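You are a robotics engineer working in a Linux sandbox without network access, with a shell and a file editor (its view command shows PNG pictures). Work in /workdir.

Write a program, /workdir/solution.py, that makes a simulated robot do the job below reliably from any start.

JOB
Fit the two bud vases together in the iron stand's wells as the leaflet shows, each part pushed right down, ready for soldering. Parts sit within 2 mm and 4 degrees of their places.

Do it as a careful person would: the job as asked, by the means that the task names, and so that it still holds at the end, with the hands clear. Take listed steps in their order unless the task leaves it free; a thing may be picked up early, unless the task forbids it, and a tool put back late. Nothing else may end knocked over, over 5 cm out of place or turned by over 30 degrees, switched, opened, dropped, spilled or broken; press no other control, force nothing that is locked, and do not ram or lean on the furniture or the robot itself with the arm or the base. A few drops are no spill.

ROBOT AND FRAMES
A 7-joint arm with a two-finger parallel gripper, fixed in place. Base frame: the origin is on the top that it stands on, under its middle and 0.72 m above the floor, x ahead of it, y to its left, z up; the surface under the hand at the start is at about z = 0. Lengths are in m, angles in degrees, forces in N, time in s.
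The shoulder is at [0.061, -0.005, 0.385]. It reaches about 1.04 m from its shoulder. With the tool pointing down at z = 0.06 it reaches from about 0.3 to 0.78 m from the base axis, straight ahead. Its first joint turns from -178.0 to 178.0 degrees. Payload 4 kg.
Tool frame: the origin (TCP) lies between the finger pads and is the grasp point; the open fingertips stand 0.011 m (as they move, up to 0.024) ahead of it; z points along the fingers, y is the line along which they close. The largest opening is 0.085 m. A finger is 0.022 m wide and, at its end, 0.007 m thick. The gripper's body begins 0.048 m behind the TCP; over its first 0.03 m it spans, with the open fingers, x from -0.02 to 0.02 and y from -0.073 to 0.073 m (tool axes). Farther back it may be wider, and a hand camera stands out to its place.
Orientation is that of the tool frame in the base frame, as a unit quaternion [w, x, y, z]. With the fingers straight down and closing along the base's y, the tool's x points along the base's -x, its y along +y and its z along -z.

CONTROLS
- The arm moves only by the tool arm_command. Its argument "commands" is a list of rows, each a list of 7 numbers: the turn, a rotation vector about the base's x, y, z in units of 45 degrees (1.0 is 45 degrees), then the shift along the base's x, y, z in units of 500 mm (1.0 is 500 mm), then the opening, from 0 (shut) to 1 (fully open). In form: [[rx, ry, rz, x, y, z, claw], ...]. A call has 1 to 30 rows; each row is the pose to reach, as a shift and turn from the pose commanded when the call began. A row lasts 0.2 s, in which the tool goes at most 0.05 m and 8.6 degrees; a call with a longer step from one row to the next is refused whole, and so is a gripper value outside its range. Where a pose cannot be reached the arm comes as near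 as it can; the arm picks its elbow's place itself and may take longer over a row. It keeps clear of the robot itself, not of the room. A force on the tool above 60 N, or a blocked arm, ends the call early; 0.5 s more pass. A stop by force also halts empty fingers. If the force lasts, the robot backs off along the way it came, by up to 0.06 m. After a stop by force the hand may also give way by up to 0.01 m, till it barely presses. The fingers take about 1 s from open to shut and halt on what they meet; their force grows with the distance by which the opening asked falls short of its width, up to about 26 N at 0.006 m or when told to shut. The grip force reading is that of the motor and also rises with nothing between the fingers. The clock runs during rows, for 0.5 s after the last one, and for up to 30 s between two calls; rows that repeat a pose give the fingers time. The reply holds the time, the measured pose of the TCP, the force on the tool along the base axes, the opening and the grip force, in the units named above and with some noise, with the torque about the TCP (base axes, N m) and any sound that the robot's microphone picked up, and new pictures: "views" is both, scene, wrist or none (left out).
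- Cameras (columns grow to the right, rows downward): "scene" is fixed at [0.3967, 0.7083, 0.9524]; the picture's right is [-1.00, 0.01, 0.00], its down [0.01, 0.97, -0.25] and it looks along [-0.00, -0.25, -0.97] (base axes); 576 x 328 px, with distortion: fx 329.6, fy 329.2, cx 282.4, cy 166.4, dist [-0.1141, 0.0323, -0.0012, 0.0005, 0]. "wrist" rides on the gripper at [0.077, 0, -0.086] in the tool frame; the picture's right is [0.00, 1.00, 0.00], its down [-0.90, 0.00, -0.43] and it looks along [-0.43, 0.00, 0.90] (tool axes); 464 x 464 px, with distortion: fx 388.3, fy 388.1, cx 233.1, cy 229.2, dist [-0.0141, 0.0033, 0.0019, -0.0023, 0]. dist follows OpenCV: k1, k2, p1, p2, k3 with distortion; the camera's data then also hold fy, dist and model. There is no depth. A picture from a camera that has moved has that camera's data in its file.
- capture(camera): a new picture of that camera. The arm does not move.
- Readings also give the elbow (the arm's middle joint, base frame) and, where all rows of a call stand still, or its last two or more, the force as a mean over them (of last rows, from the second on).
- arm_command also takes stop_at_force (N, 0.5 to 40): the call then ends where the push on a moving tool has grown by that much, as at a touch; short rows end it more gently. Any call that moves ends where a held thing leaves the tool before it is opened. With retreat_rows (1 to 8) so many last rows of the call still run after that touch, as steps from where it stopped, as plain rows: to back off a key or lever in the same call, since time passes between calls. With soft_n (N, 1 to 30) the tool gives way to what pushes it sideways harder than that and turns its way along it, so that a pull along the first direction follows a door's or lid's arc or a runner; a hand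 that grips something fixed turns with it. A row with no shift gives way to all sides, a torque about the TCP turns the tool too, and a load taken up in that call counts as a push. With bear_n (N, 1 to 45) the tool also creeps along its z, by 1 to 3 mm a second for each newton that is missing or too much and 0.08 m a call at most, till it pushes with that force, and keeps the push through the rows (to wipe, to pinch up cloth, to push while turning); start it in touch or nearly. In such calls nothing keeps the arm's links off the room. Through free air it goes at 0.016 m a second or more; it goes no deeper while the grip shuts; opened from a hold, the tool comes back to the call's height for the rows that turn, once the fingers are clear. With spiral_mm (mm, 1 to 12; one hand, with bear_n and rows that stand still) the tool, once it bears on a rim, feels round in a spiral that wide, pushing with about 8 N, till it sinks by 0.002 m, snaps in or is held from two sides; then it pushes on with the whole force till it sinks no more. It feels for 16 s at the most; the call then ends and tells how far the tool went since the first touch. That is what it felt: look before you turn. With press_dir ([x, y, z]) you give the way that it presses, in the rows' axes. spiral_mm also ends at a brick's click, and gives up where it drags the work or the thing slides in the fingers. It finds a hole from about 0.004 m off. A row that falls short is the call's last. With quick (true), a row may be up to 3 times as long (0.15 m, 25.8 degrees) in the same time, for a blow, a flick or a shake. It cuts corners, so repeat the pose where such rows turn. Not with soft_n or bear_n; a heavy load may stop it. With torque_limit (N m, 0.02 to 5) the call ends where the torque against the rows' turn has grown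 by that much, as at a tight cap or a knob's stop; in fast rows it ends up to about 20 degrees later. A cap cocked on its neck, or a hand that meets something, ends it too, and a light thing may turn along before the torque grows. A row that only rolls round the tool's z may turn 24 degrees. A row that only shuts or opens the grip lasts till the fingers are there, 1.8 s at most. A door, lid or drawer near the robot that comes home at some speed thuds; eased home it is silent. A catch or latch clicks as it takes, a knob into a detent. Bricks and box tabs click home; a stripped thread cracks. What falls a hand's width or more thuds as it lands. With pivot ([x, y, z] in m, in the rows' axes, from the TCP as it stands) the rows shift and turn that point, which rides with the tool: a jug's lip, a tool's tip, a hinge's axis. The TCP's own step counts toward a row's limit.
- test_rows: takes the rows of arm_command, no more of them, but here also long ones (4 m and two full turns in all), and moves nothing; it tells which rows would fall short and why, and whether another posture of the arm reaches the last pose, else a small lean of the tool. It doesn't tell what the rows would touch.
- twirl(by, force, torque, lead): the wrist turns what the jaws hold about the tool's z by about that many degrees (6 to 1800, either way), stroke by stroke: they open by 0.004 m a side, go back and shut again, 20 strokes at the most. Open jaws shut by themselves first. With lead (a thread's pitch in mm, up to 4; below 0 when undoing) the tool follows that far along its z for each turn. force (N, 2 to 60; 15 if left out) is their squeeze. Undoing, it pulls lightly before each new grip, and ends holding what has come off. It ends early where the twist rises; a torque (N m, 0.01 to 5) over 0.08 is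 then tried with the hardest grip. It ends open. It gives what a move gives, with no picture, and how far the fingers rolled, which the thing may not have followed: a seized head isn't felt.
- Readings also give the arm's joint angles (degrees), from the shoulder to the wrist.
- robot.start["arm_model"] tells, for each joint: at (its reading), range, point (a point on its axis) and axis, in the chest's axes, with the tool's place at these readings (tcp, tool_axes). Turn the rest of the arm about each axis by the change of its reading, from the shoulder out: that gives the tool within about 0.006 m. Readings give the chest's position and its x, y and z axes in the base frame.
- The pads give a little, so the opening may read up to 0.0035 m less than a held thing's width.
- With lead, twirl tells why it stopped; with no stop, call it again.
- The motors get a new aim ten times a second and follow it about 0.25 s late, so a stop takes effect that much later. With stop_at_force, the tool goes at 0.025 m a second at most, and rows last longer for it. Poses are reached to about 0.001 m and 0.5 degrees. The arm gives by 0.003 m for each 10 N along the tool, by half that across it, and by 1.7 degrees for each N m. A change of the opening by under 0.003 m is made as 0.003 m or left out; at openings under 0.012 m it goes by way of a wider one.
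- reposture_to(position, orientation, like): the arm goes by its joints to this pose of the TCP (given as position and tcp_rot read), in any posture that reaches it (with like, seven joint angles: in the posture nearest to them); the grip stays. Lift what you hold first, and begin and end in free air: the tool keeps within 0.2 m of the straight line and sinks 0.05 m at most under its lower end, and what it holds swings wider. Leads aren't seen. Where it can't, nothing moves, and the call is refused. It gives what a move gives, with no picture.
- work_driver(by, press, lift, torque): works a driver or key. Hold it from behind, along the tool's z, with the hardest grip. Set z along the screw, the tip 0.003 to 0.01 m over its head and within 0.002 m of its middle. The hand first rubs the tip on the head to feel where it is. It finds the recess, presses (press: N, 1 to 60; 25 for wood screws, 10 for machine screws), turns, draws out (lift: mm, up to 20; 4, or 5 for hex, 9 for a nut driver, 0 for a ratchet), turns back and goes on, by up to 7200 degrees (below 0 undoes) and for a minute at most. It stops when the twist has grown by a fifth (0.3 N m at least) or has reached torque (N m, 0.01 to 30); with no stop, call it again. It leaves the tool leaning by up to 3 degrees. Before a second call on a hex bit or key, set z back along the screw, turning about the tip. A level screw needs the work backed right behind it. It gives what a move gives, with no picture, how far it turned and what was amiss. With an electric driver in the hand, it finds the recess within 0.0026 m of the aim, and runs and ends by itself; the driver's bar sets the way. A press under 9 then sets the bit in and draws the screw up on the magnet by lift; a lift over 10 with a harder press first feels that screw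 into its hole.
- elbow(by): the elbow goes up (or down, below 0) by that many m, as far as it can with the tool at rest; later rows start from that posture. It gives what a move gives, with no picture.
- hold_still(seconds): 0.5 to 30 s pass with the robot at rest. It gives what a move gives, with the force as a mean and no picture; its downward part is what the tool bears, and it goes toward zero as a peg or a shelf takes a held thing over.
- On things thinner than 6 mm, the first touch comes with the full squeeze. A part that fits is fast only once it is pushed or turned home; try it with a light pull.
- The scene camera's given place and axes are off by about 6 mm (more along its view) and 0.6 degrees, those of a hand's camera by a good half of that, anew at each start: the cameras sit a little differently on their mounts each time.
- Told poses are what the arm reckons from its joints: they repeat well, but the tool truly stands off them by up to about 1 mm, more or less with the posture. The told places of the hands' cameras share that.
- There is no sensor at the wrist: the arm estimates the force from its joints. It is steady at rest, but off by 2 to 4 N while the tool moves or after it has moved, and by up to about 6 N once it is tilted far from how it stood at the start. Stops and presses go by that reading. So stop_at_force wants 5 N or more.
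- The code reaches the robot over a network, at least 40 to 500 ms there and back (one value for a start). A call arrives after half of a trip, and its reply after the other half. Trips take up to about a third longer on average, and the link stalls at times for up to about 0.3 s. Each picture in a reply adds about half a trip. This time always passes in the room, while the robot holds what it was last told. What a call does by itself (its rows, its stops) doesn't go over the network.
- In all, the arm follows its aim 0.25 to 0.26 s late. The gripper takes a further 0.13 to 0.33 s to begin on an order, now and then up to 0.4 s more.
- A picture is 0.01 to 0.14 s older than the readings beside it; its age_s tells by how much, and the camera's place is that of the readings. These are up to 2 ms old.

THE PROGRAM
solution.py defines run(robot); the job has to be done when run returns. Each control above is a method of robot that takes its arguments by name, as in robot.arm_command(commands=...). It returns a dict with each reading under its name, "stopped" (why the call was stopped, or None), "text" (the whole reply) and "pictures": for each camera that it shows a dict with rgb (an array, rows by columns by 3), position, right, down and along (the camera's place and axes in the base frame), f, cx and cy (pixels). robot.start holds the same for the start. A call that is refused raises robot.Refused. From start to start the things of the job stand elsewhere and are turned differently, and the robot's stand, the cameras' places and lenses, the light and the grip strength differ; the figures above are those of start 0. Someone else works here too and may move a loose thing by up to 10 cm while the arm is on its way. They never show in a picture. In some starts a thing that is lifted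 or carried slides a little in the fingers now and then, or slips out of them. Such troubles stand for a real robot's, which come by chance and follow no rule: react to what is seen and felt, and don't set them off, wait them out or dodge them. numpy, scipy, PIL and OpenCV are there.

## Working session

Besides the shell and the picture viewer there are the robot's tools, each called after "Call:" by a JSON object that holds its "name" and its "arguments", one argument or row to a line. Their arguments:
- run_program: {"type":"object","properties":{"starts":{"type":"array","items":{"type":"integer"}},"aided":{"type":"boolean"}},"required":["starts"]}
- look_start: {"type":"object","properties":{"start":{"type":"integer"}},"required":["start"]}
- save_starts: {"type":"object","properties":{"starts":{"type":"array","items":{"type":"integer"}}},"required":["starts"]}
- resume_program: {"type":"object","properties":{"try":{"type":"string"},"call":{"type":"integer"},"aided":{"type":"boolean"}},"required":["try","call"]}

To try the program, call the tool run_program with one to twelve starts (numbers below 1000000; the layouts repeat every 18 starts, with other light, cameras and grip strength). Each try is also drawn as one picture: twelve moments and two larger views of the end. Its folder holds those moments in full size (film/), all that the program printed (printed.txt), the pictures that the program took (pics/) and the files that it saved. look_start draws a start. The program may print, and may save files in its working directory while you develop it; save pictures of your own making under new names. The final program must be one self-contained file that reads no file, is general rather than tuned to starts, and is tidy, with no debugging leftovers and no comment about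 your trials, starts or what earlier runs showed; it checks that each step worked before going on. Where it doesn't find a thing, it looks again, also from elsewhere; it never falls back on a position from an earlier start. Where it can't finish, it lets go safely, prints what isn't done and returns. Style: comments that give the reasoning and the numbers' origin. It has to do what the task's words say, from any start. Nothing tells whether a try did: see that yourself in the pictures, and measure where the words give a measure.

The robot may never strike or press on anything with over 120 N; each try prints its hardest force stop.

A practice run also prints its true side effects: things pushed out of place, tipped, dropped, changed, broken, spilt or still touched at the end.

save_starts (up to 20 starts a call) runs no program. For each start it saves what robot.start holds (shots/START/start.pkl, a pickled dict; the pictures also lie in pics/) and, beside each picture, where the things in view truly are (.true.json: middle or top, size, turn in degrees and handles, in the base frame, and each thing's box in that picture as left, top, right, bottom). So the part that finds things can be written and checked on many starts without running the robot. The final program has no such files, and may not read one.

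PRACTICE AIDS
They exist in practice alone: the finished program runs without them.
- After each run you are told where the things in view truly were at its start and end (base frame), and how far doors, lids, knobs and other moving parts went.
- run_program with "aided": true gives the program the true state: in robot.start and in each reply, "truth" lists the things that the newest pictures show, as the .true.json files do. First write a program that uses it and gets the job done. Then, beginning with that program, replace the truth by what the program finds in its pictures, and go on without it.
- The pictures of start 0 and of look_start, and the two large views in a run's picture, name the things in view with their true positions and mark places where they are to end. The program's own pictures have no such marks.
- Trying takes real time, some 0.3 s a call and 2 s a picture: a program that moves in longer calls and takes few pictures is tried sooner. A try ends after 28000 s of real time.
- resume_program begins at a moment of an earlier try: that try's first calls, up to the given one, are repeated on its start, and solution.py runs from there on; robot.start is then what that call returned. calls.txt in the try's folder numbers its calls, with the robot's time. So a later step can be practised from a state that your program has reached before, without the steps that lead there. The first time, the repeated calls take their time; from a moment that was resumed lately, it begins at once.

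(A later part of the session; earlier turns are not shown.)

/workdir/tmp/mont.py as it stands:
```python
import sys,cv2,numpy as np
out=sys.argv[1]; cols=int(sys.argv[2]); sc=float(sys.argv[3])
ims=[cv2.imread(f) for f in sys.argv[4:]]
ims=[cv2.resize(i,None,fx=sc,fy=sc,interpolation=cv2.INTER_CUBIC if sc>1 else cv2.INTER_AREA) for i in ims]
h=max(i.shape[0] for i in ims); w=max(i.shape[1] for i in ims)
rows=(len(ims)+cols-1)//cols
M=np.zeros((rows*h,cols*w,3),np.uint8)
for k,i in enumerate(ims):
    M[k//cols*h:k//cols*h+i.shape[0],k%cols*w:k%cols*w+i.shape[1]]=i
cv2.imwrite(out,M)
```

View /workdir/tmp/m.png

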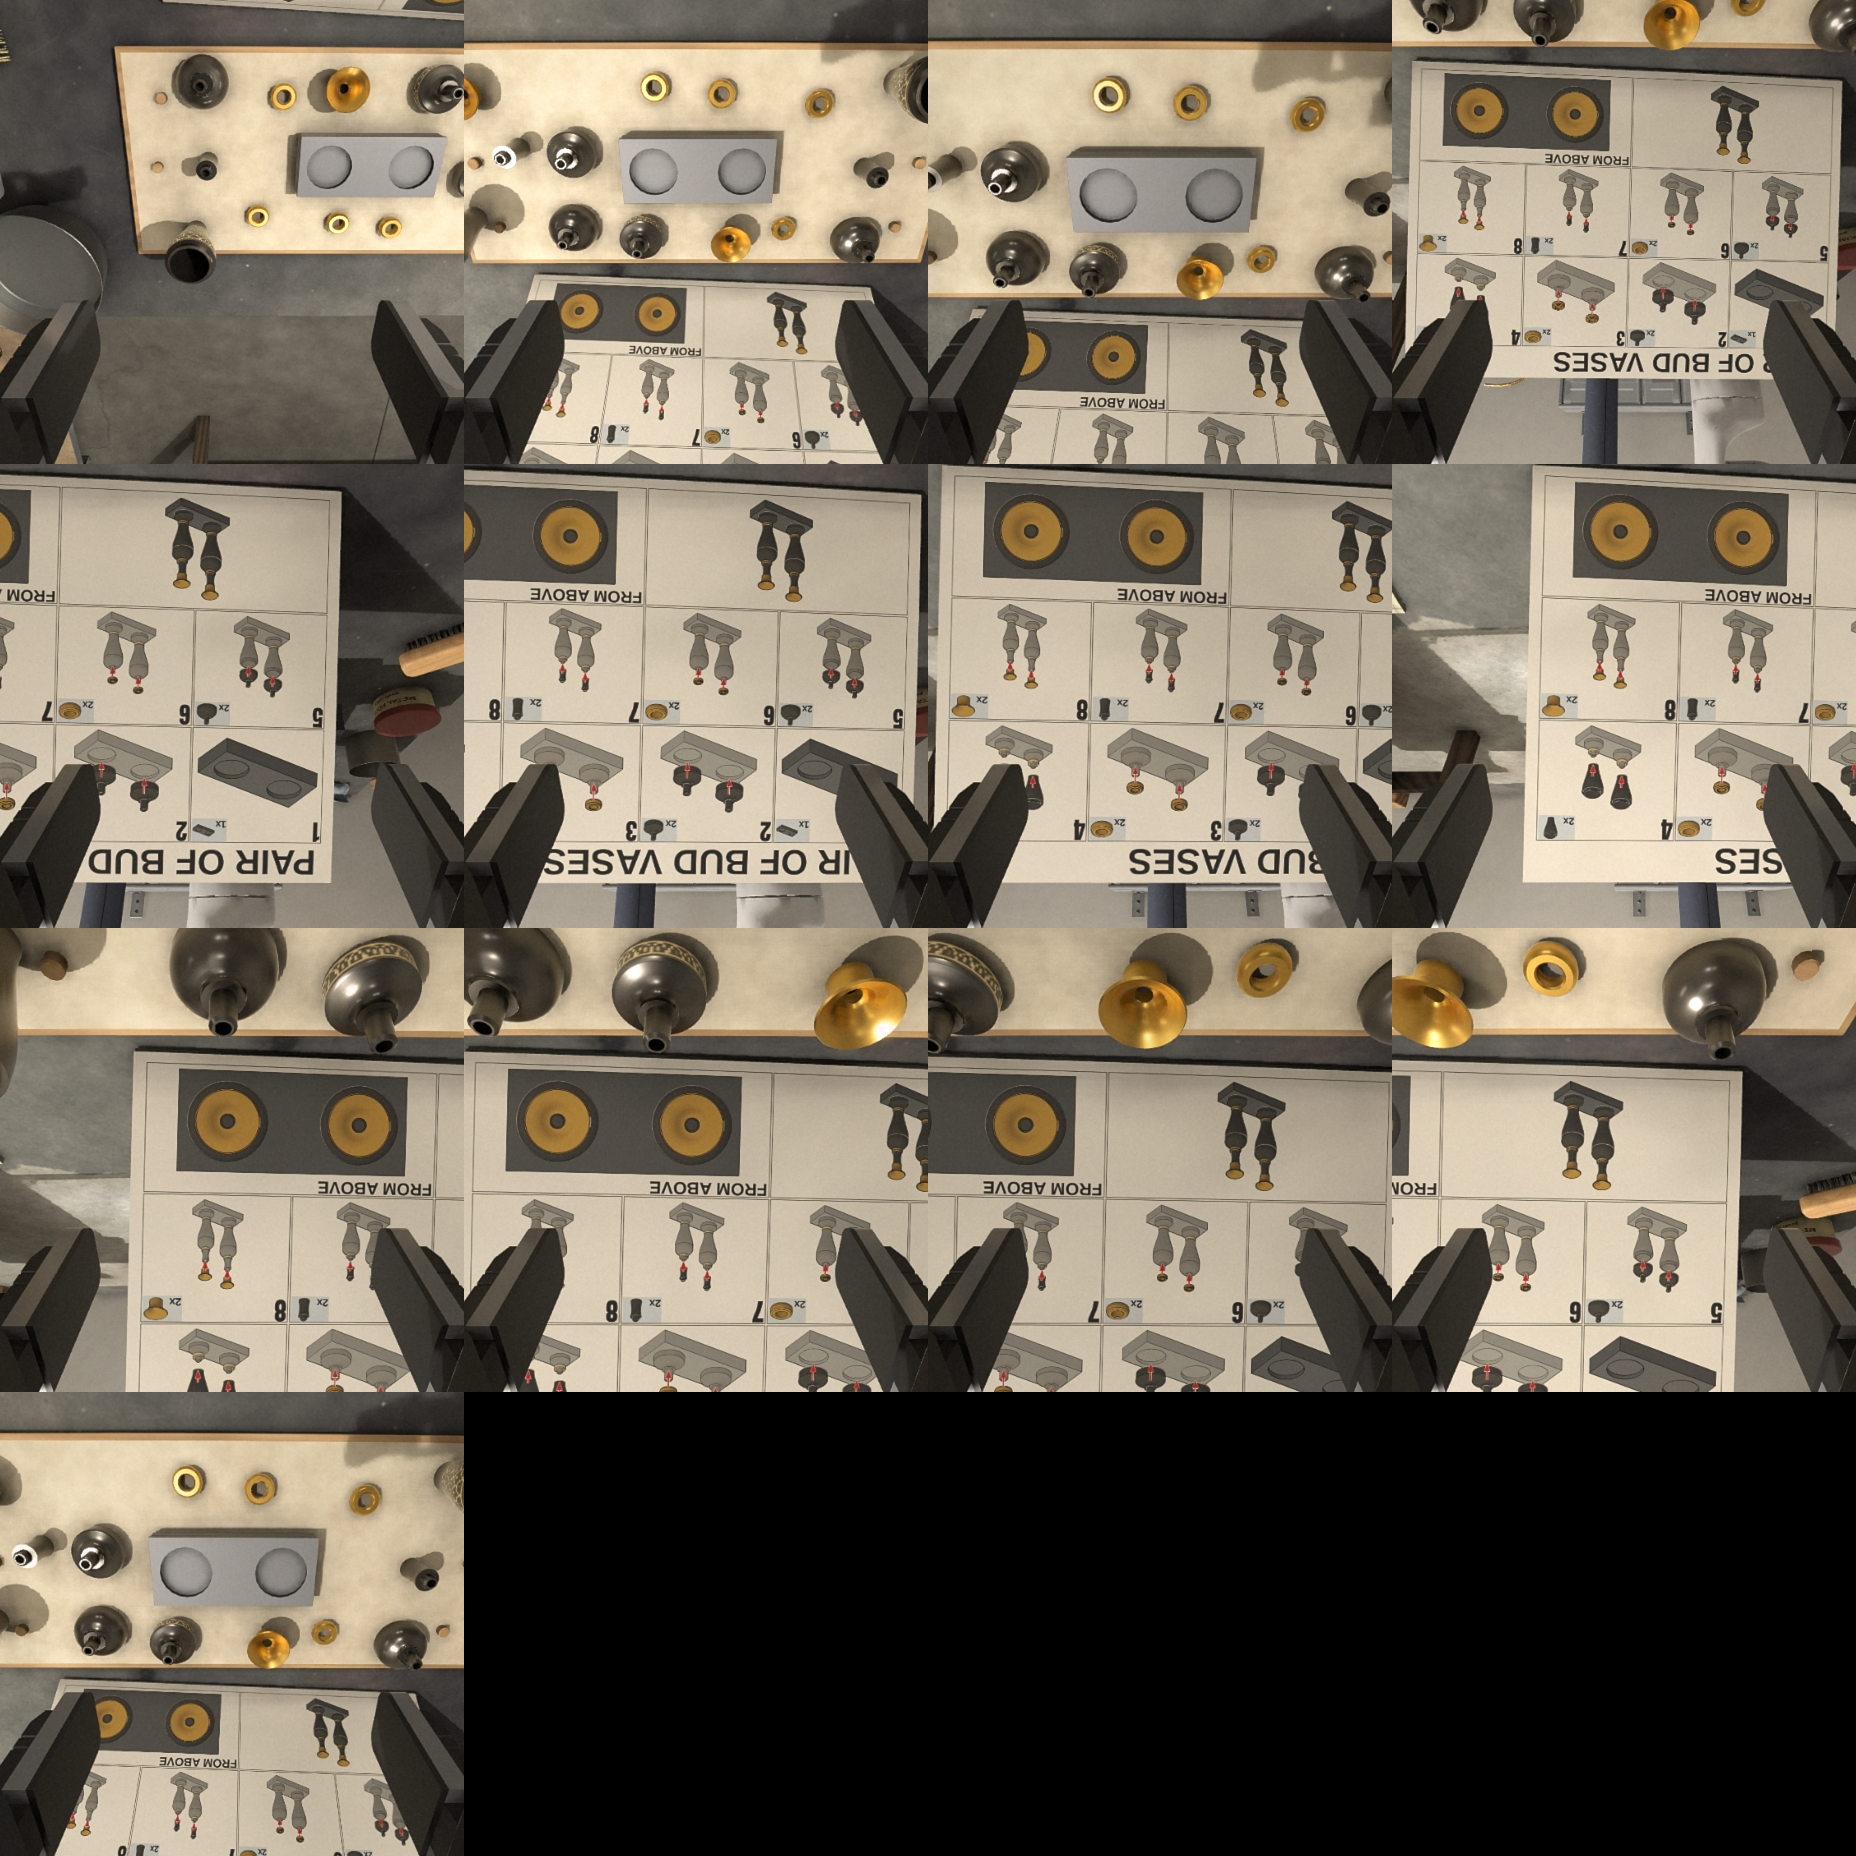

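```bash
cd /workdir; python3 -c "
import cv2,numpy as np
a=cv2.imread('runs/003_start13/pics/009_wrist.png')[::-1,::-1]
b=cv2.imread('runs/003_start13/pics/011_wrist.png')[::-1,::-1]
a=cv2.resize(a[70:450,0:330],None,fx=2.8,fy=2.8,interpolation=cv2.INTER_CUBIC)
b=cv2.resize(b[70:450,30:330],None,fx=2.8,fy=2.8,interpolation=cv2.INTER_CUBIC)
cv2.imwrite('tmp/m.png',np.hstack([a,b]))
"
```

```text
(no output)
```

View /workdir/tmp/m.png

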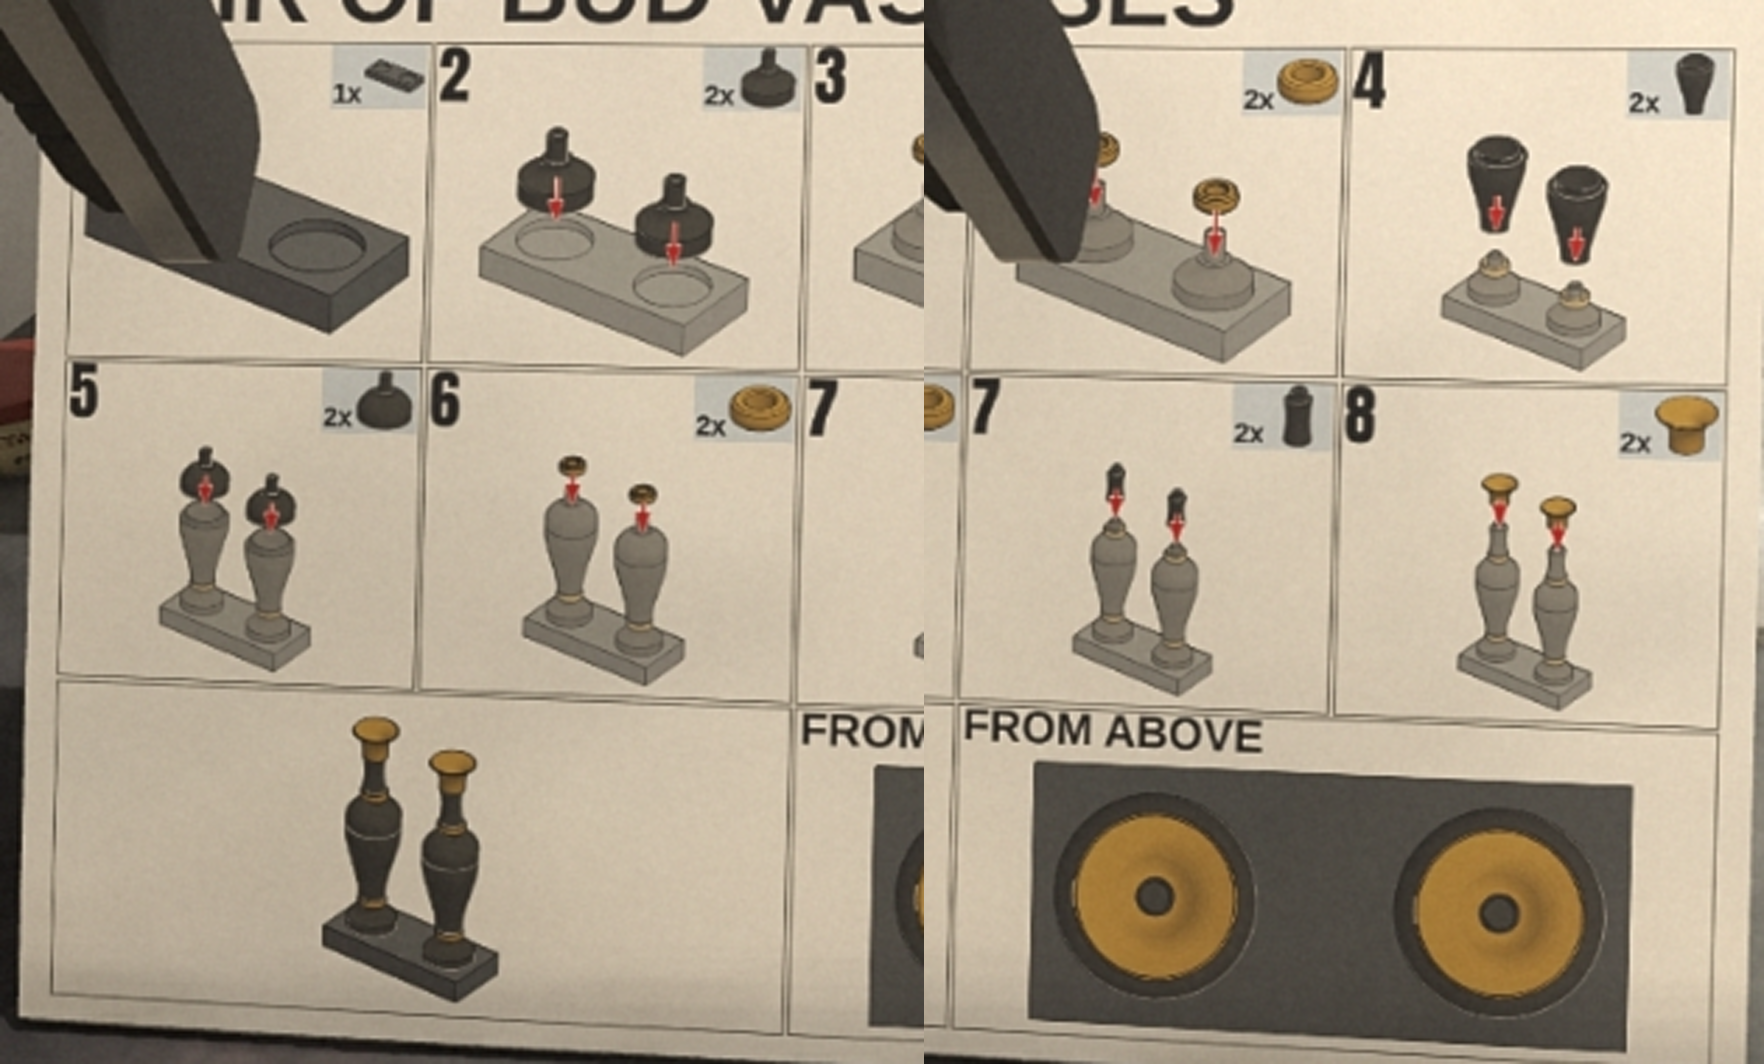

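```bash
cd /workdir; cat > tmp/head.py <<'EOF'
import numpy as np, pickle, os
from scipy.spatial.transform import Rotation as Rot

def Rdown(yaw, pitch=0):
    return Rot.from_euler('z', yaw, degrees=True) * Rot.from_euler('y', pitch, degrees=True) * Rot.from_matrix(np.diag([-1.,1,-1]))
def q2r(q): return Rot.from_quat([q[1],q[2],q[3],q[0]])
class Arm:
    def __init__(s, robot):
        s.r=robot; s.last=robot.start; s.p=np.array(robot.start['position']); s.R=q2r(robot.start['tcp_rot']); s.g=1.0; s.log=[]
    def go(s,p,R=None,g=None,views='none',rv=None,tag='',hold=1,step=0.04,**kw):
        R = s.R if R is None else R; g = s.g if g is None else g
        d=np.array(p)-s.p
        if rv is None: rv=(R*s.R.inv()).as_rotvec(degrees=True)
        n=int(max(1,np.ceil(np.linalg.norm(d)/step),np.ceil(np.linalg.norm(rv)/8)))
        rows=[list(rv*k/n/45)+list(d*k/n/0.5)+[g] for k in range(1,n+1)]
        rows+= [rows[-1]]*hold
        if views!='none': kw['views']=views
        s.last=s.r.arm_command(commands=[[float(x) for x in r] for r in rows],**kw)
        s.p=np.array(p,float); s.R=R; s.g=g
        L=s.last
        s.log.append((tag,L))
        if L['stopped']: print(tag,'STOP',L['text'])
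        return s.last
    def show(s,tag=''):
        L=s.last
        print(tag,L['time_s'],'pos',L['position'],'err',np.round((np.array(L['position'])-s.p)*1000,1),'F',L['force'],'T',L['wrist_torque'],'w',L['width'],'gf',L['grasp_force'],L['stopped'], L.get('sound'))
    def save(s):
        pickle.dump(s.log,open('log.pkl','wb'))
EOF
cat tmp/head.py > solution.py; cat >> solution.py <<'EOF'
def look(a,target,yaw,pitch,dist,tag):
    R=Rdown(yaw,pitch)
    cam=np.array([0.077,0,-0.086]); along=np.array([-0.43,0,0.903])
    p=np.array(target)-R.apply(cam+dist*along)
    a.go(p,R,views='wrist',tag=tag,hold=2); a.show(tag)
def run(robot):
    print(os.getcwd(), os.path.exists('/workdir/tmp/head.py'))
    a=Arm(robot)
    a.go([0.55,0.135,0.33])
    a.go(a.p,Rdown(-90)); a.go(a.p,Rdown(-180))
    for yaw in (-180,-90,-180,-270):
        look(a,[0.51,0.135,0.034],yaw,0,0.24,'stand')
    a.go([0.55,0.135,0.25],Rdown(-180))
    T=dict(foot=(0.526,0.264,0.035),mouth=(0.585,0.36,0.026),neck=(0.53,0.321,0.035),bead=(0.584,0.112,0.017),belly=(0.596,-0.06,0.055))
    for k,t in T.items():
        look(a,t,-180,0,0.24,k)
        look(a,t,-180,-25,0.20,k)
        if k in ('mouth','bead','foot'):
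            look(a,t,-180,-40,0.22,k)
        a.go(np.r_[a.p[:2],0.2],Rdown(-180))
    look(a,T['belly'],-180,-35,0.25,'belly')
    a.go(np.r_[a.p[:2],0.2],Rdown(-180))
    t=(0.424,-0.046,0.036)
    look(a,t,-180,0,0.24,'shoulder')
    a.go(np.r_[0.45,-0.1,0.2],Rdown(-270))
    look(a,t,-270,-25,0.20,'shoulder')
    look(a,t,-270,-40,0.22,'shoulder')
    a.save()
EOF
```

```text
(no output)
```

Call:
{"name": "run_program", "arguments": {
  "starts": [13]
}}

```text
start 13: the program ran to its end; ended at 79 s after 32 calls; force stops 0; side effects: none; picture: runs/004_start13/film.png
truly, at the start (base frame, m): vase foot middle [0.429, 0.199, 0.036], turned 140.0 degrees; vase foot middle [0.526, 0.264, 0.036], turned -156.0 degrees; brass bead middle [0.575, 0.015, 0.017], turned -154.0 degrees; brass bead middle [0.438, 0.038, 0.017], turned 91.0 degrees; engraved belly middle [0.596, -0.06, 0.055], turned 28.0 degrees; engraved belly middle [0.451, 0.386, 0.055], turned -134.0 degrees; vase shoulder middle [0.424, -0.046, 0.036], turned 20.0 degrees; vase shoulder middle [0.44, 0.275, 0.036], turned 90.0 degrees; brass bead middle [0.584, 0.112, 0.017], turned -13.0 degrees; brass bead middle [0.59, 0.177, 0.017], turned 0.0 degrees; vase neck middle [0.509, -0.043, 0.035], turned 7.0 degrees; vase neck middle [0.53, 0.321, 0.035], turned 100.0 degrees; flared mouth middle [0.429, 0.099, 0.026], turned 162.0 degrees; flared mouth middle [0.585, 0.36, 0.026], turned 90.0 degrees; bud vase leaflet middle [0.264, 0.131, 0.133], turned 87.0 degrees; iron soldering stand middle [0.51, 0.135, 0.023], turned 90.0 degrees
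truly, at the end (base frame, m): vase foot middle [0.429, 0.199, 0.036], turned 140.0 degrees; vase foot middle [0.526, 0.264, 0.036], turned -156.0 degrees; brass bead middle [0.575, 0.015, 0.017], turned -154.0 degrees; brass bead middle [0.438, 0.038, 0.017], turned 91.0 degrees; engraved belly middle [0.596, -0.06, 0.055], turned 28.0 degrees; engraved belly middle [0.451, 0.386, 0.055], turned -134.0 degrees; vase shoulder middle [0.424, -0.046, 0.036], turned 20.0 degrees; vase shoulder middle [0.44, 0.275, 0.036], turned 90.0 degrees; brass bead middle [0.584, 0.112, 0.017], turned -13.0 degrees; brass bead middle [0.59, 0.177, 0.017], turned 0.0 degrees; vase neck middle [0.509, -0.043, 0.035], turned 7.0 degrees; vase neck middle [0.53, 0.321, 0.035], turned 100.0 degrees; flared mouth middle [0.429, 0.099, 0.026], turned 162.0 degrees; flared mouth middle [0.585, 0.36, 0.026], turned 90.0 degrees; hand brush middle [0.395, -0.275, 0.039], turned -174.0 degrees; nail brush middle [0.165, -0.245, 0.017], turned 128.0 degrees
, -0.07] w 0.0852 gf 0.1 None None
stand 18.6 pos [0.5367, 0.1346, 0.1645] err [ 0.5 -0.4 -0.2] F [0.9, 0.5, 0.7] T [0.03, 0.15, 0.04] w 0.0852 gf 0.1 None None
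stand 22.4 pos [0.5106, 0.1085, 0.1644] err [ 0.6 -0.3 -0.3] F [-0.2, -0.3, 1.7] T [0.2, 0.01, -0.04] w 0.0852 gf 0.0 None None
foot 28.1 pos [0.5527, 0.2636, 0.1654] err [ 0.5 -0.4 -0.3] F [1.1, -1.2, 1.0] T [0.11, 0.21, 0.08] w 0.0852 gf 0.1 None None
foot 30.3 pos [0.574, 0.264, 0.1168] err [-0.1  0.  -0.1] F [0.4, -1.1, 0.6] T [0.29, 0.09, -0.15] w 0.0852 gf 0.0 None None
foot 31.8 pos [0.5868, 0.2638, 0.1142] err [-25.1  -0.2   4.2] F [1.3, -1.5, 0.3] T [0.18, 0.17, -0.13] w 0.0852 gf 0.1 None None
mouth 36.1 pos [0.5868, 0.3599, 0.1609] err [-24.4  -0.1   4.2] F [1.9, -0.7, 1.3] T [0.09, 0.23, 0.01] w 0.0852 gf 0.0 None None
mouth 38.5 pos [0.6076, 0.3597, 0.1123] err [-25.5  -0.3   4.4] F [1.0, -1.2, 1.4] T [0.25, 0.13, 0.07] w 0.0852 gf 0.1 None None
mouth 40.2 pos [0.6119, 0.3592, 0.1119] err [-59.   -0.8  10.9] F [1.0, -0.7, 0.9] T [0.03, 0.22, 0.0] w 0.0852 gf 0.1 None None
neck 45.0 pos [0.4968, 0.3199, 0.1763] err [-59.4  -1.1  10.6] F [1.2, -1.2, 0.6] T [0.19, 0.28, 0.13] w 0.0852 gf 0.1 None None
neck 47.1 pos [0.5191, 0.3203, 0.1272] err [-59.   -0.7  10.3] F [2.3, -0.8, 1.3] T [0.11, 0.3, 0.09] w 0.0852 gf 0.0 None None
bead 51.7 pos [0.5506, 0.1107, 0.1582] err [-59.6  -1.3  10.5] F [1.4, 0.6, 1.8] T [-0.1, 0.29, -0.02] w 0.0852 gf 0.1 None None
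bead 54.0 pos [0.5727, 0.111, 0.1096] err [-59.4  -1.   10.7] F [1.2, -0.9, 1.3] T [0.0, 0.24, 0.01] w 0.0852 gf 0.1 None None
bead 55.9 pos [0.611, 0.1114, 0.1022] err [-58.9  -0.6  10.2] F [1.1, -1.4, 1.2] T [0.24, 0.07, -0.13] w 0.0852 gf 0.0 None None
belly 60.3 pos [0.5629, -0.0608, 0.1962] err [-59.3  -0.8  10.5] F [0.6, -0.4, 1.8] T [0.07, 0.14, 0.04] w 0.0852 gf 0.0 None None
belly 62.5 pos [0.585, -0.0609, 0.1473] err [-59.1  -0.9  10.4] F [2.0, -0.4, 0.9] T [0.14, 0.26, -0.08] w 0.0852 gf 0.0 None None
belly 66.8 pos [0.6417, -0.0605, 0.1626] err [-59.4  -0.5  10.6] F [1.5, -0.7, 0.3] T [0.28, 0.31, -0.07] w 0.0852 gf 0.1 None None
shoulder 71.3 pos [0.4061, -0.0478, 0.1794] err [-44.1  -1.8  12.7] F [2.4, -0.5, 1.0] T [0.09, 0.36, 0.02] w 0.0852 gf 0.1 None None
shoulder 76.9 pos [0.3806, -0.0959, 0.1309] err [-43.4  -1.8  13. ] F [1.1, -0.9, 0.6] T [0.16, 0.15, -0.02] w 0.0852 gf 0.0 None None
shoulder 78.7 pos [0.3799, -0.1334, 0.1239] err [-44.1  -1.5  12.9] F [0.6, -0.8, -0.1] T [0.03, 0.18, -0.04] w 0.0852 gf 0.1 None None
```

```bash
cd /workdir; head -c 2500 runs/004_start13/printed.txt; ls runs/004_start13; python3 tmp/mont.py tmp/m.png 4 1 $(ls runs/004_start13/pics/*wrist.png | sed -n '2p;6,20p')
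```

```text
/workdir/runs/004_start13 True
stand 11.0 pos [0.5361, 0.1353, 0.1642] err [-0.1  0.3 -0.5] F [2.0, -1.7, 1.0] T [0.32, 0.39, -0.05] w 0.0852 gf 0.1 None None
stand 14.8 pos [0.5102, 0.1608, 0.165] err [ 0.2 -0.4  0.3] F [0.6, 0.0, 0.5] T [0.09, 0.09, -0.07] w 0.0852 gf 0.1 None None
stand 18.6 pos [0.5367, 0.1346, 0.1645] err [ 0.5 -0.4 -0.2] F [0.9, 0.5, 0.7] T [0.03, 0.15, 0.04] w 0.0852 gf 0.1 None None
stand 22.4 pos [0.5106, 0.1085, 0.1644] err [ 0.6 -0.3 -0.3] F [-0.2, -0.3, 1.7] T [0.2, 0.01, -0.04] w 0.0852 gf 0.0 None None
foot 28.1 pos [0.5527, 0.2636, 0.1654] err [ 0.5 -0.4 -0.3] F [1.1, -1.2, 1.0] T [0.11, 0.21, 0.08] w 0.0852 gf 0.1 None None
foot 30.3 pos [0.574, 0.264, 0.1168] err [-0.1  0.  -0.1] F [0.4, -1.1, 0.6] T [0.29, 0.09, -0.15] w 0.0852 gf 0.0 None None
foot 31.8 pos [0.5868, 0.2638, 0.1142] err [-25.1  -0.2   4.2] F [1.3, -1.5, 0.3] T [0.18, 0.17, -0.13] w 0.0852 gf 0.1 None None
mouth 36.1 pos [0.5868, 0.3599, 0.1609] err [-24.4  -0.1   4.2] F [1.9, -0.7, 1.3] T [0.09, 0.23, 0.01] w 0.0852 gf 0.0 None None
mouth 38.5 pos [0.6076, 0.3597, 0.1123] err [-25.5  -0.3   4.4] F [1.0, -1.2, 1.4] T [0.25, 0.13, 0.07] w 0.0852 gf 0.1 None None
mouth 40.2 pos [0.6119, 0.3592, 0.1119] err [-59.   -0.8  10.9] F [1.0, -0.7, 0.9] T [0.03, 0.22, 0.0] w 0.0852 gf 0.1 None None
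neck 45.0 pos [0.4968, 0.3199, 0.1763] err [-59.4  -1.1  10.6] F [1.2, -1.2, 0.6] T [0.19, 0.28, 0.13] w 0.0852 gf 0.1 None None
neck 47.1 pos [0.5191, 0.3203, 0.1272] err [-59.   -0.7  10.3] F [2.3, -0.8, 1.3] T [0.11, 0.3, 0.09] w 0.0852 gf 0.0 None None
bead 51.7 pos [0.5506, 0.1107, 0.1582] err [-59.6  -1.3  10.5] F [1.4, 0.6, 1.8] T [-0.1, 0.29, -0.02] w 0.0852 gf 0.1 None None
bead 54.0 pos [0.5727, 0.111, 0.1096] err [-59.4  -1.   10.7] F [1.2, -0.9, 1.3] T [0.0, 0.24, 0.01] w 0.0852 gf 0.1 None None
bead 55.9 pos [0.611, 0.1114, 0.1022] err [-58.9  -0.6  10.2] F [1.1, -1.4, 1.2] T [0.24, 0.07, -0.13] w 0.0852 gf 0.0 None None
belly 60.3 pos [0.5629, -0.0608, 0.1962] err [-59.3  -0.8  10.5] F [0.6, -0.4, 1.8] T [0.07, 0.14, 0.04] w 0.0852 gf 0.0 None None
belly 62.5 pos [0.585, -0.0609, 0.1473] err [-59.1  -0.9  10.4] F [2.0, -0.4, 0.9] T [0.14, 0.26, -0.08] w 0.0852 gf 0.0 None None
belly 66.8 pos [0.6417, -0.0605, 0.1626] err [-59.4  -0.5  10.6] F [1.5, -0.7, 0.3] T [0.28, 0.31, -0.07] w 0.0852 gf 0.1 None None
shoulder 71.3 pos [0.4061, -0.0478, 0.1794] err [-44.1  -1.8  12.7] F [2.4, -0.5, 1.0] T [0.09, 0.36, 0.02] w 0.0852 gf 0.1 None None
shoulder 76.9 pos [0.calls.txt
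film
film.png
log.pkl
pics
printed.txt
solution.py
```

View /workdir/tmp/m.png

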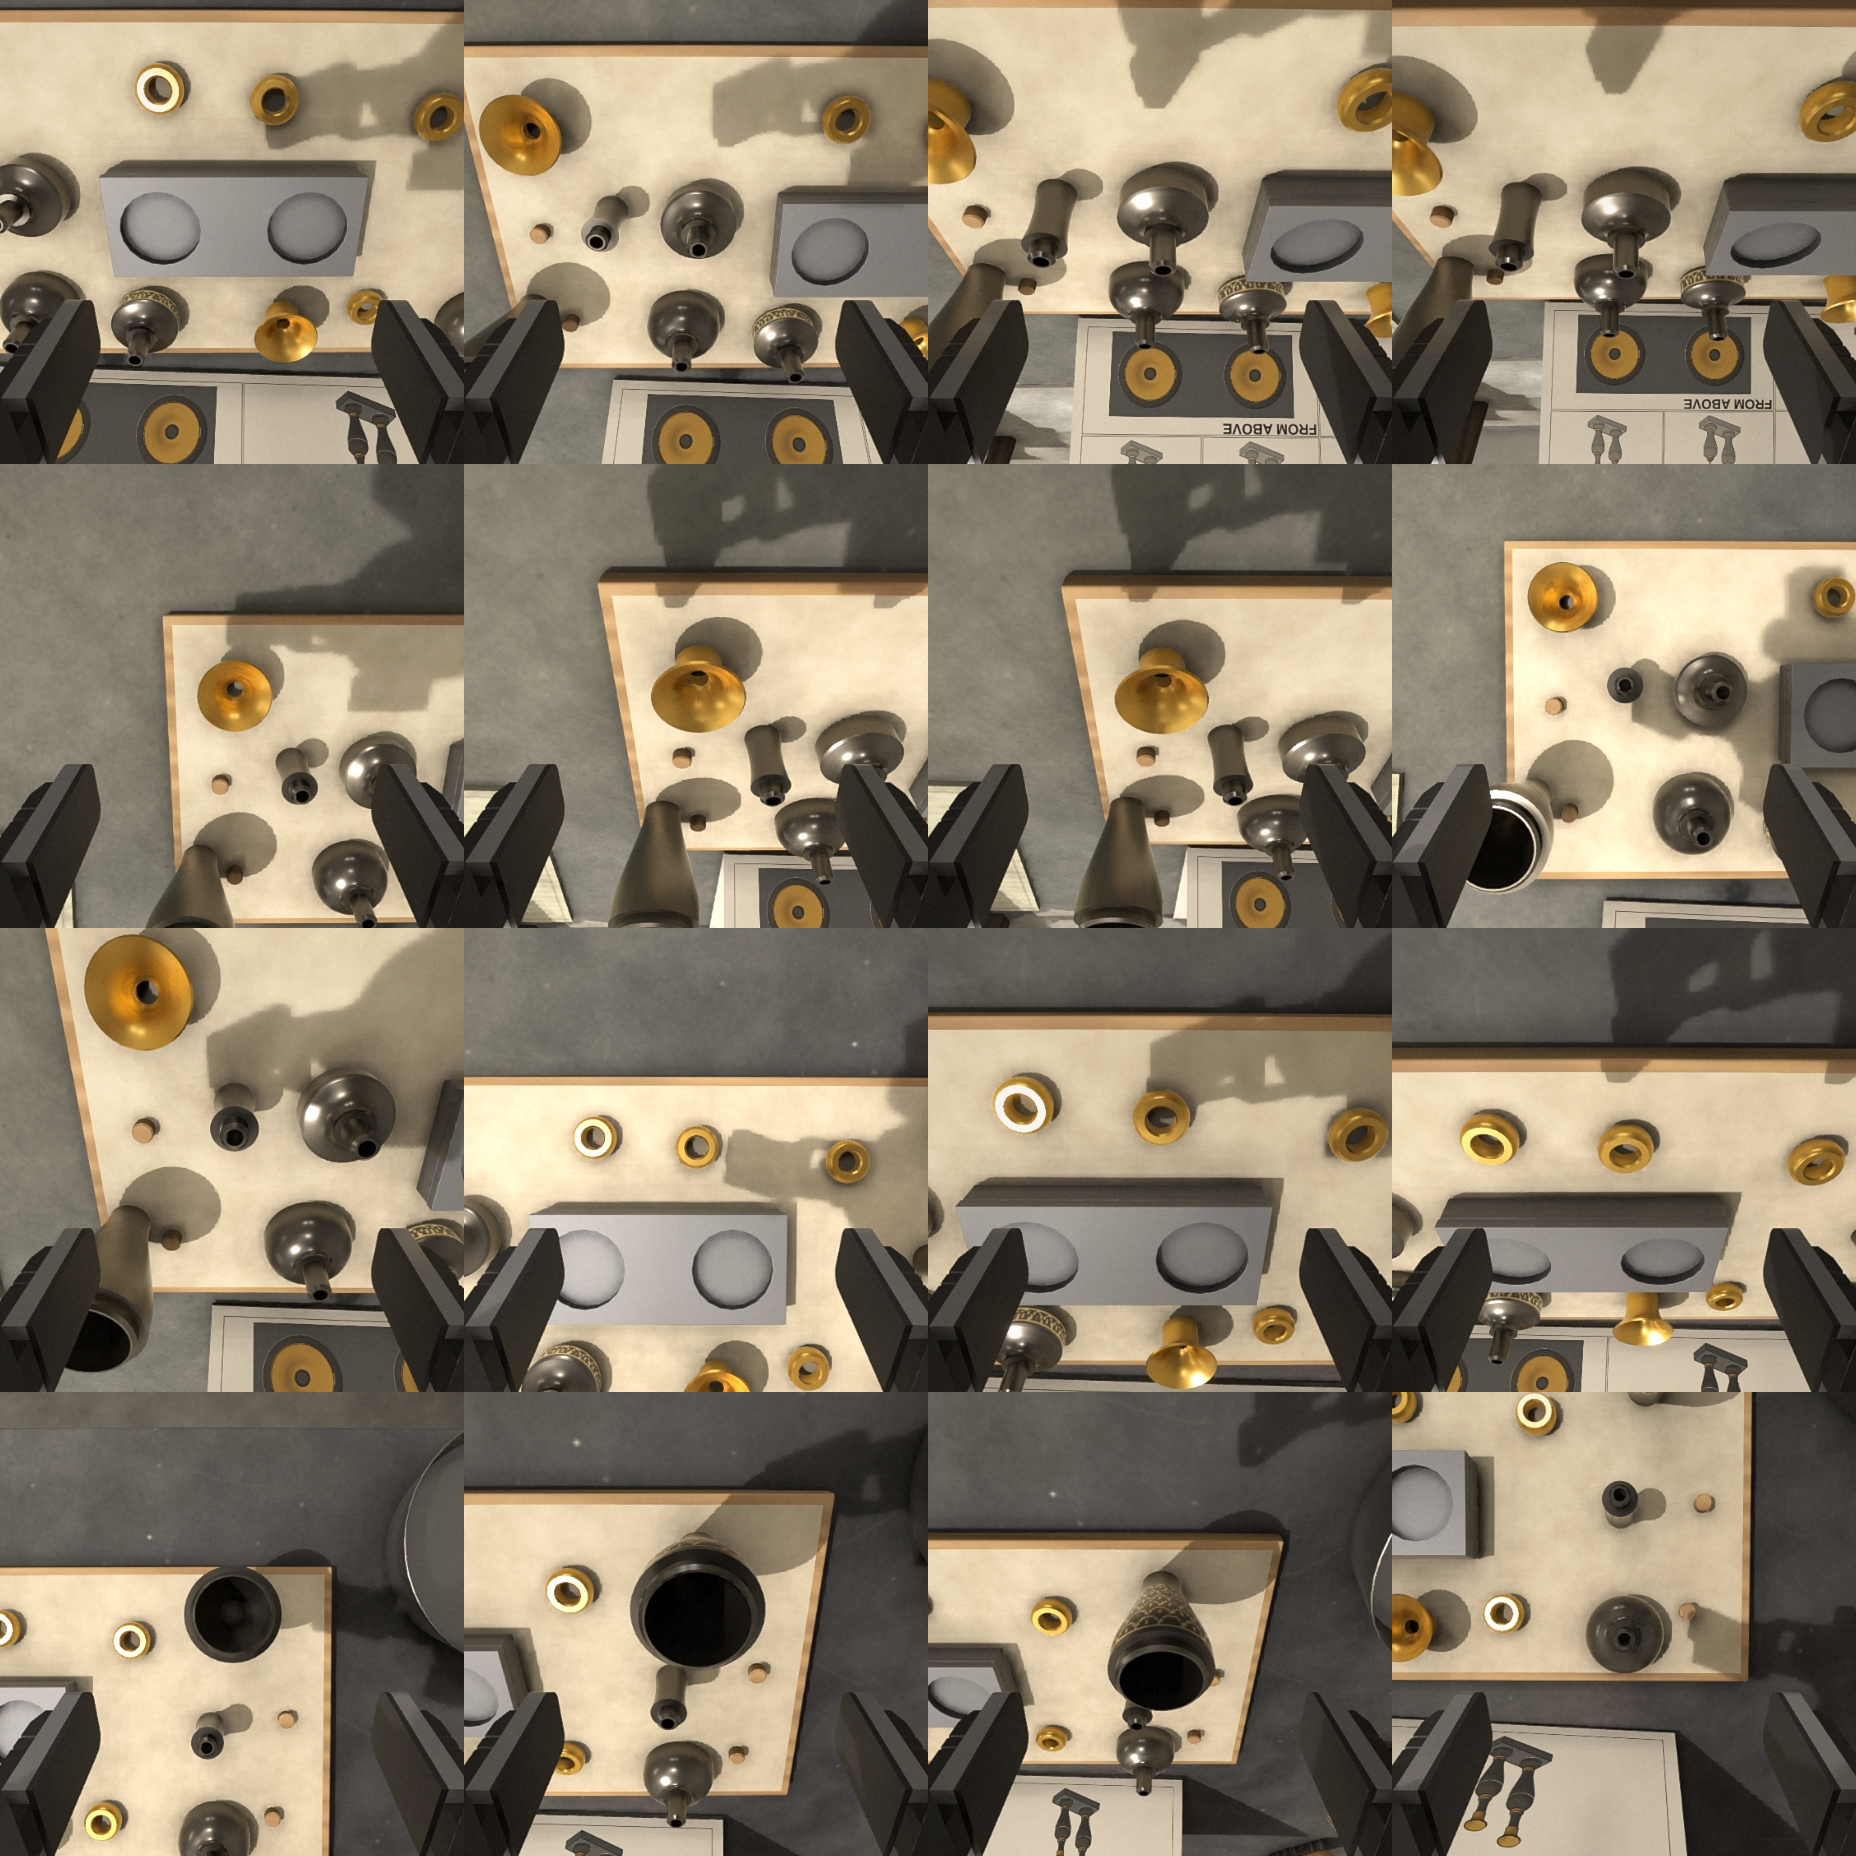

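```bash
cd /workdir; cat > tmp/geo.py <<'EOF'
import numpy as np, cv2, json, glob, pickle
from scipy.spatial.transform import Rotation as Rot
from scipy.optimize import least_squares
from scipy.ndimage import map_coordinates
def loadpic(png):
    d=json.load(open(png[:-4]+'.json')); d={k:(np.array(v) if isinstance(v,list) else v) for k,v in d.items()}
    d['rgb']=cv2.imread(png)[:,:,::-1].copy(); return d
def campose(pic,m):
    R=np.stack([pic['right'],pic['down'],pic['along']],1); u,_,vt=np.linalg.svd(R); R=u@vt
    return R@Rot.from_rotvec(m[3:]).as_matrix(), pic['position']+R@m[:3]
def proj(pic,m,P):
    R,C=campose(pic,m); q=(P-C)@R; x=q[...,0]/q[...,2]; y=q[...,1]/q[...,2]
    k1,k2,p1,p2,k3=pic['dist']; r2=x*x+y*y; s=1+r2*(k1+r2*(k2+r2*k3))
    return np.stack([pic['f']*(x*s+2*p1*x*y+p2*(r2+2*x*x))+pic['cx'], pic['fy']*(y*s+p1*(r2+2*y*y)+2*p2*x*y)+pic['cy']],-1)
def edges(pic,uv,n,rng,step=0.25):
    im=pic.setdefault('f32',cv2.GaussianBlur(pic['rgb'].astype(np.float32),(0,0),0.6))
    t=np.arange(-rng-0.5,rng+0.51,step)
    pts=uv[:,None,:]+t[None,:,None]*n[:,None,:]
    v=cv2.remap(im,pts[...,0].astype(np.float32),pts[...,1].astype(np.float32),cv2.INTER_CUBIC)
    k=int(round(1/step))
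    g=np.linalg.norm(v[:,k:]-v[:,:-k],axis=2); tt=(t[k:]+t[:-k])/2
    i=np.argmax(g*np.exp(-0.5*(tt/rng)**2),1); i=np.clip(i,2,len(tt)-3); a=np.arange(len(i))
    gm,g0,gp=g[a,i-2],g[a,i],g[a,i+2]
    off=np.clip(0.5*(gm-gp)/np.minimum(gm-2*g0+gp,-1e-6),-1,1)*2*step
    ok=(uv.min(1)>4)&(uv.max(1)<459)
    return tt[i]+off, g0*ok
def fingermask(uv):
    return (uv[:,1]>280)&(np.abs(uv[:,0]-233)>115)
def draw(pic,uv,sc=3,box=None,col=(0,255,0)):
    im=cv2.resize(pic['rgb'][:,:,::-1],None,fx=sc,fy=sc,interpolation=cv2.INTER_CUBIC)
    for p in uv:
        x,y=int(round((p[0]+.5)*sc-.5)),int(round((p[1]+.5)*sc-.5))
        if 0<=x<im.shape[1] and 0<=y<im.shape[0]: im[y,x]=col
    if box is not None: im=im[int(box[1]*sc):int(box[3]*sc),int(box[0]*sc):int(box[2]*sc)]
    return im
EOF
cat > tmp/cal1.py <<'EOF'
import sys; sys.path.insert(0,'tmp')
from geo import *
L=pickle.load(open('runs/004_start13/log.pkl','rb'))
pics=[l['pictures']['wrist'] for t,l in L if l['pictures']]
tags=[t for t,l in L if l['pictures']]
print(tags)
for t,l in L:
    if l['pictures']:
        p=l['pictures']['wrist']; q=l['tcp_rot']; R=Rot.from_quat([q[1],q[2],q[3],q[0]]).as_matrix()
        print(np.round(R.T@(p['position']-l['position']),4),np.round(R.T@p['along'],4))
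        if t!='stand': break
use=[pics[i] for i in (0,1,2,3,4,5,12,13,14)]+[loadpic(f'runs/003_start13/pics/{n}_wrist.png') for n in ('000','004','005','018')]
def model(x):
    cx,cy,yaw,sp,r,hl,hw,z=x[6:14]
    P=[];T=[]
    a=np.linspace(0,2*np.pi,60,endpoint=False)
    for s in(-1,1):
        P.append(np.c_[s*sp+r*np.cos(a),r*np.sin(a)]);T.append(np.c_[-np.sin(a),np.cos(a)])
        u=np.linspace(-.9,.9,40);P.append(np.c_[u*hl,u*0+s*hw]);T.append(np.c_[u*0+1,u*0])
        u=np.linspace(-.9,.9,20);P.append(np.c_[u*0+s*hl,u*hw]);T.append(np.c_[u*0,u*0+1])
    P=np.vstack(P);T=np.vstack(T);c,s=np.cos(yaw),np.sin(yaw);R=np.array([[c,-s],[s,c]])
    return np.c_[P@R.T+[cx,cy],np.full(len(P),z)],np.c_[T@R.T,np.zeros(len(P))]
x=np.r_[np.zeros(6),0.51,0.135,np.pi/2,0.044,0.0245,0.078,0.034,0.034]
for rng in (10,10,8,6,4,3,2,1.5,1.5,1.5):
    P,T=model(x);obs=[]
    for p in use:
        uv=proj(p,x[:6],P);t=proj(p,x[:6],P+1e-4*T)-uv;t/=np.linalg.norm(t,axis=1)[:,None];n=np.c_[t[:,1],-t[:,0]]
        d,g=edges(p,uv,n,rng);ok=(g>5)&~fingermask(uv)
        obs.append((ok,uv+d[:,None]*n,n))
    def res(x):
        P,_=model(x)
        return np.concatenate([((proj(p,x[:6],P)-e)*n).sum(1)[ok] for p,(ok,e,n) in zip(use,obs)]+[[(x[13]-0.034)*1e4]])
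    r=least_squares(res,x,loss='cauchy',f_scale=rng/5,x_scale=1e-3);x=r.x
    print(rng,np.round(x[:3]*1e3,2),np.round(np.degrees(x[3:6]),3),np.round(x[6:]*1e3,2),np.median(abs(r.fun)))
P,T=model(x)
for p,(ok,e,n) in zip(use,obs):
    r=((proj(p,x[:6],P)-e)*n).sum(1)[ok]; s=least_squares(lambda s:r-n[ok]@s,[0,0],loss='cauchy',f_scale=.3); print(np.round(s.x,2),np.median(abs(s.fun)).round(2))
np.save('tmp/m13.npy',x[:6])
cv2.imwrite('tmp/m.png',draw(use[0],proj(use[0],x[:6],P),4,(90,150,390,290)))
EOF
python3 tmp/cal1.py
```

```text
['stand', 'stand', 'stand', 'stand', 'foot', 'foot', 'foot', 'mouth', 'mouth', 'mouth', 'neck', 'neck', 'bead', 'bead', 'bead', 'belly', 'belly', 'belly', 'shoulder', 'shoulder', 'shoulder']
[ 0.0774 -0.0005 -0.0865] [-4.304e-01 -9.000e-04  9.027e-01]
[ 0.0775  0.0007 -0.0863] [-4.291e-01  1.000e-04  9.033e-01]
[ 0.0777 -0.0004 -0.0866] [-0.4311 -0.0021  0.9024]
[ 0.0763 -0.0008 -0.0866] [-0.4314  0.001   0.9021]
[ 0.0778 -0.0005 -0.0865] [-0.4317 -0.0013  0.902 ]
10 [-1.34 -1.58  1.98] [-0.222  0.224 -0.075] [ 510.57  135.94 1569.5    44.93   24.47   78.05   33.86   34.  ] 0.28200948425711436
10 [-1.36 -1.6   1.99] [-0.226  0.23  -0.075] [ 510.57  135.95 1569.58   44.93   24.5    78.02   33.86   34.01] 0.28240493365816255
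8 [-1.43 -1.47  2.08] [-0.202  0.246 -0.078] [ 510.57  135.98 1569.74   44.91   24.48   77.89   33.85   34.04] 0.2636295406361661
6 [-1.46 -1.39  2.15] [-0.19   0.255 -0.081] [ 510.56  135.99 1569.94   44.9    24.47   77.78   33.83   34.05] 0.2427985462340365
4 [-1.51 -1.37  2.17] [-0.19   0.264 -0.083] [ 510.54  136.01 1570.11   44.89   24.47   77.73   33.83   34.05] 0.22481851423447008
3 [-1.56 -1.38  2.18] [-0.194  0.272 -0.088] [ 510.53  136.02 1570.2    44.89   24.47   77.73   33.83   34.04] 0.22295445508952194
2 [-1.6 -1.4  2.2] [-0.199  0.28  -0.096] [ 510.51  136.03 1570.44   44.89   24.47   77.72   33.84   34.02] 0.21878552134075963
1.5 [-1.65 -1.41  2.21] [-0.202  0.29  -0.103] [ 510.5   136.04 1570.58   44.88   24.47   77.72   33.84   34.01] 0.21669249401204568
1.5 [-1.65 -1.41  2.21] [-0.203  0.289 -0.103] [ 510.5   136.04 1570.54   44.88   24.47   77.72   33.84   34.01] 0.21531935431913485
1.5 [-1.65 -1.41  2.21] [-0.203  0.289 -0.103] [ 510.5   136.04 1570.55   44.88   24.47   77.72   33.84   34.01] 0.2145665859809209
[-0.05 -0.21] 0.17
[0.1  0.14] 0.2
[-0.15 -0.14] 0.18
[0.32 0.14] 0.3
[-0.05 -0.21] 0.11
[-0.05  0.42] 0.12
[0.07 0.06] 0.19
[-0.33  0.23] 0.12
[-0.1  -0.28] 0.17
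[-0.17 -0.07] 0.19
[0.15 0.08] 0.1
[ 0.07 -0.13] 0.25
[0.03 0.11] 0.13
```

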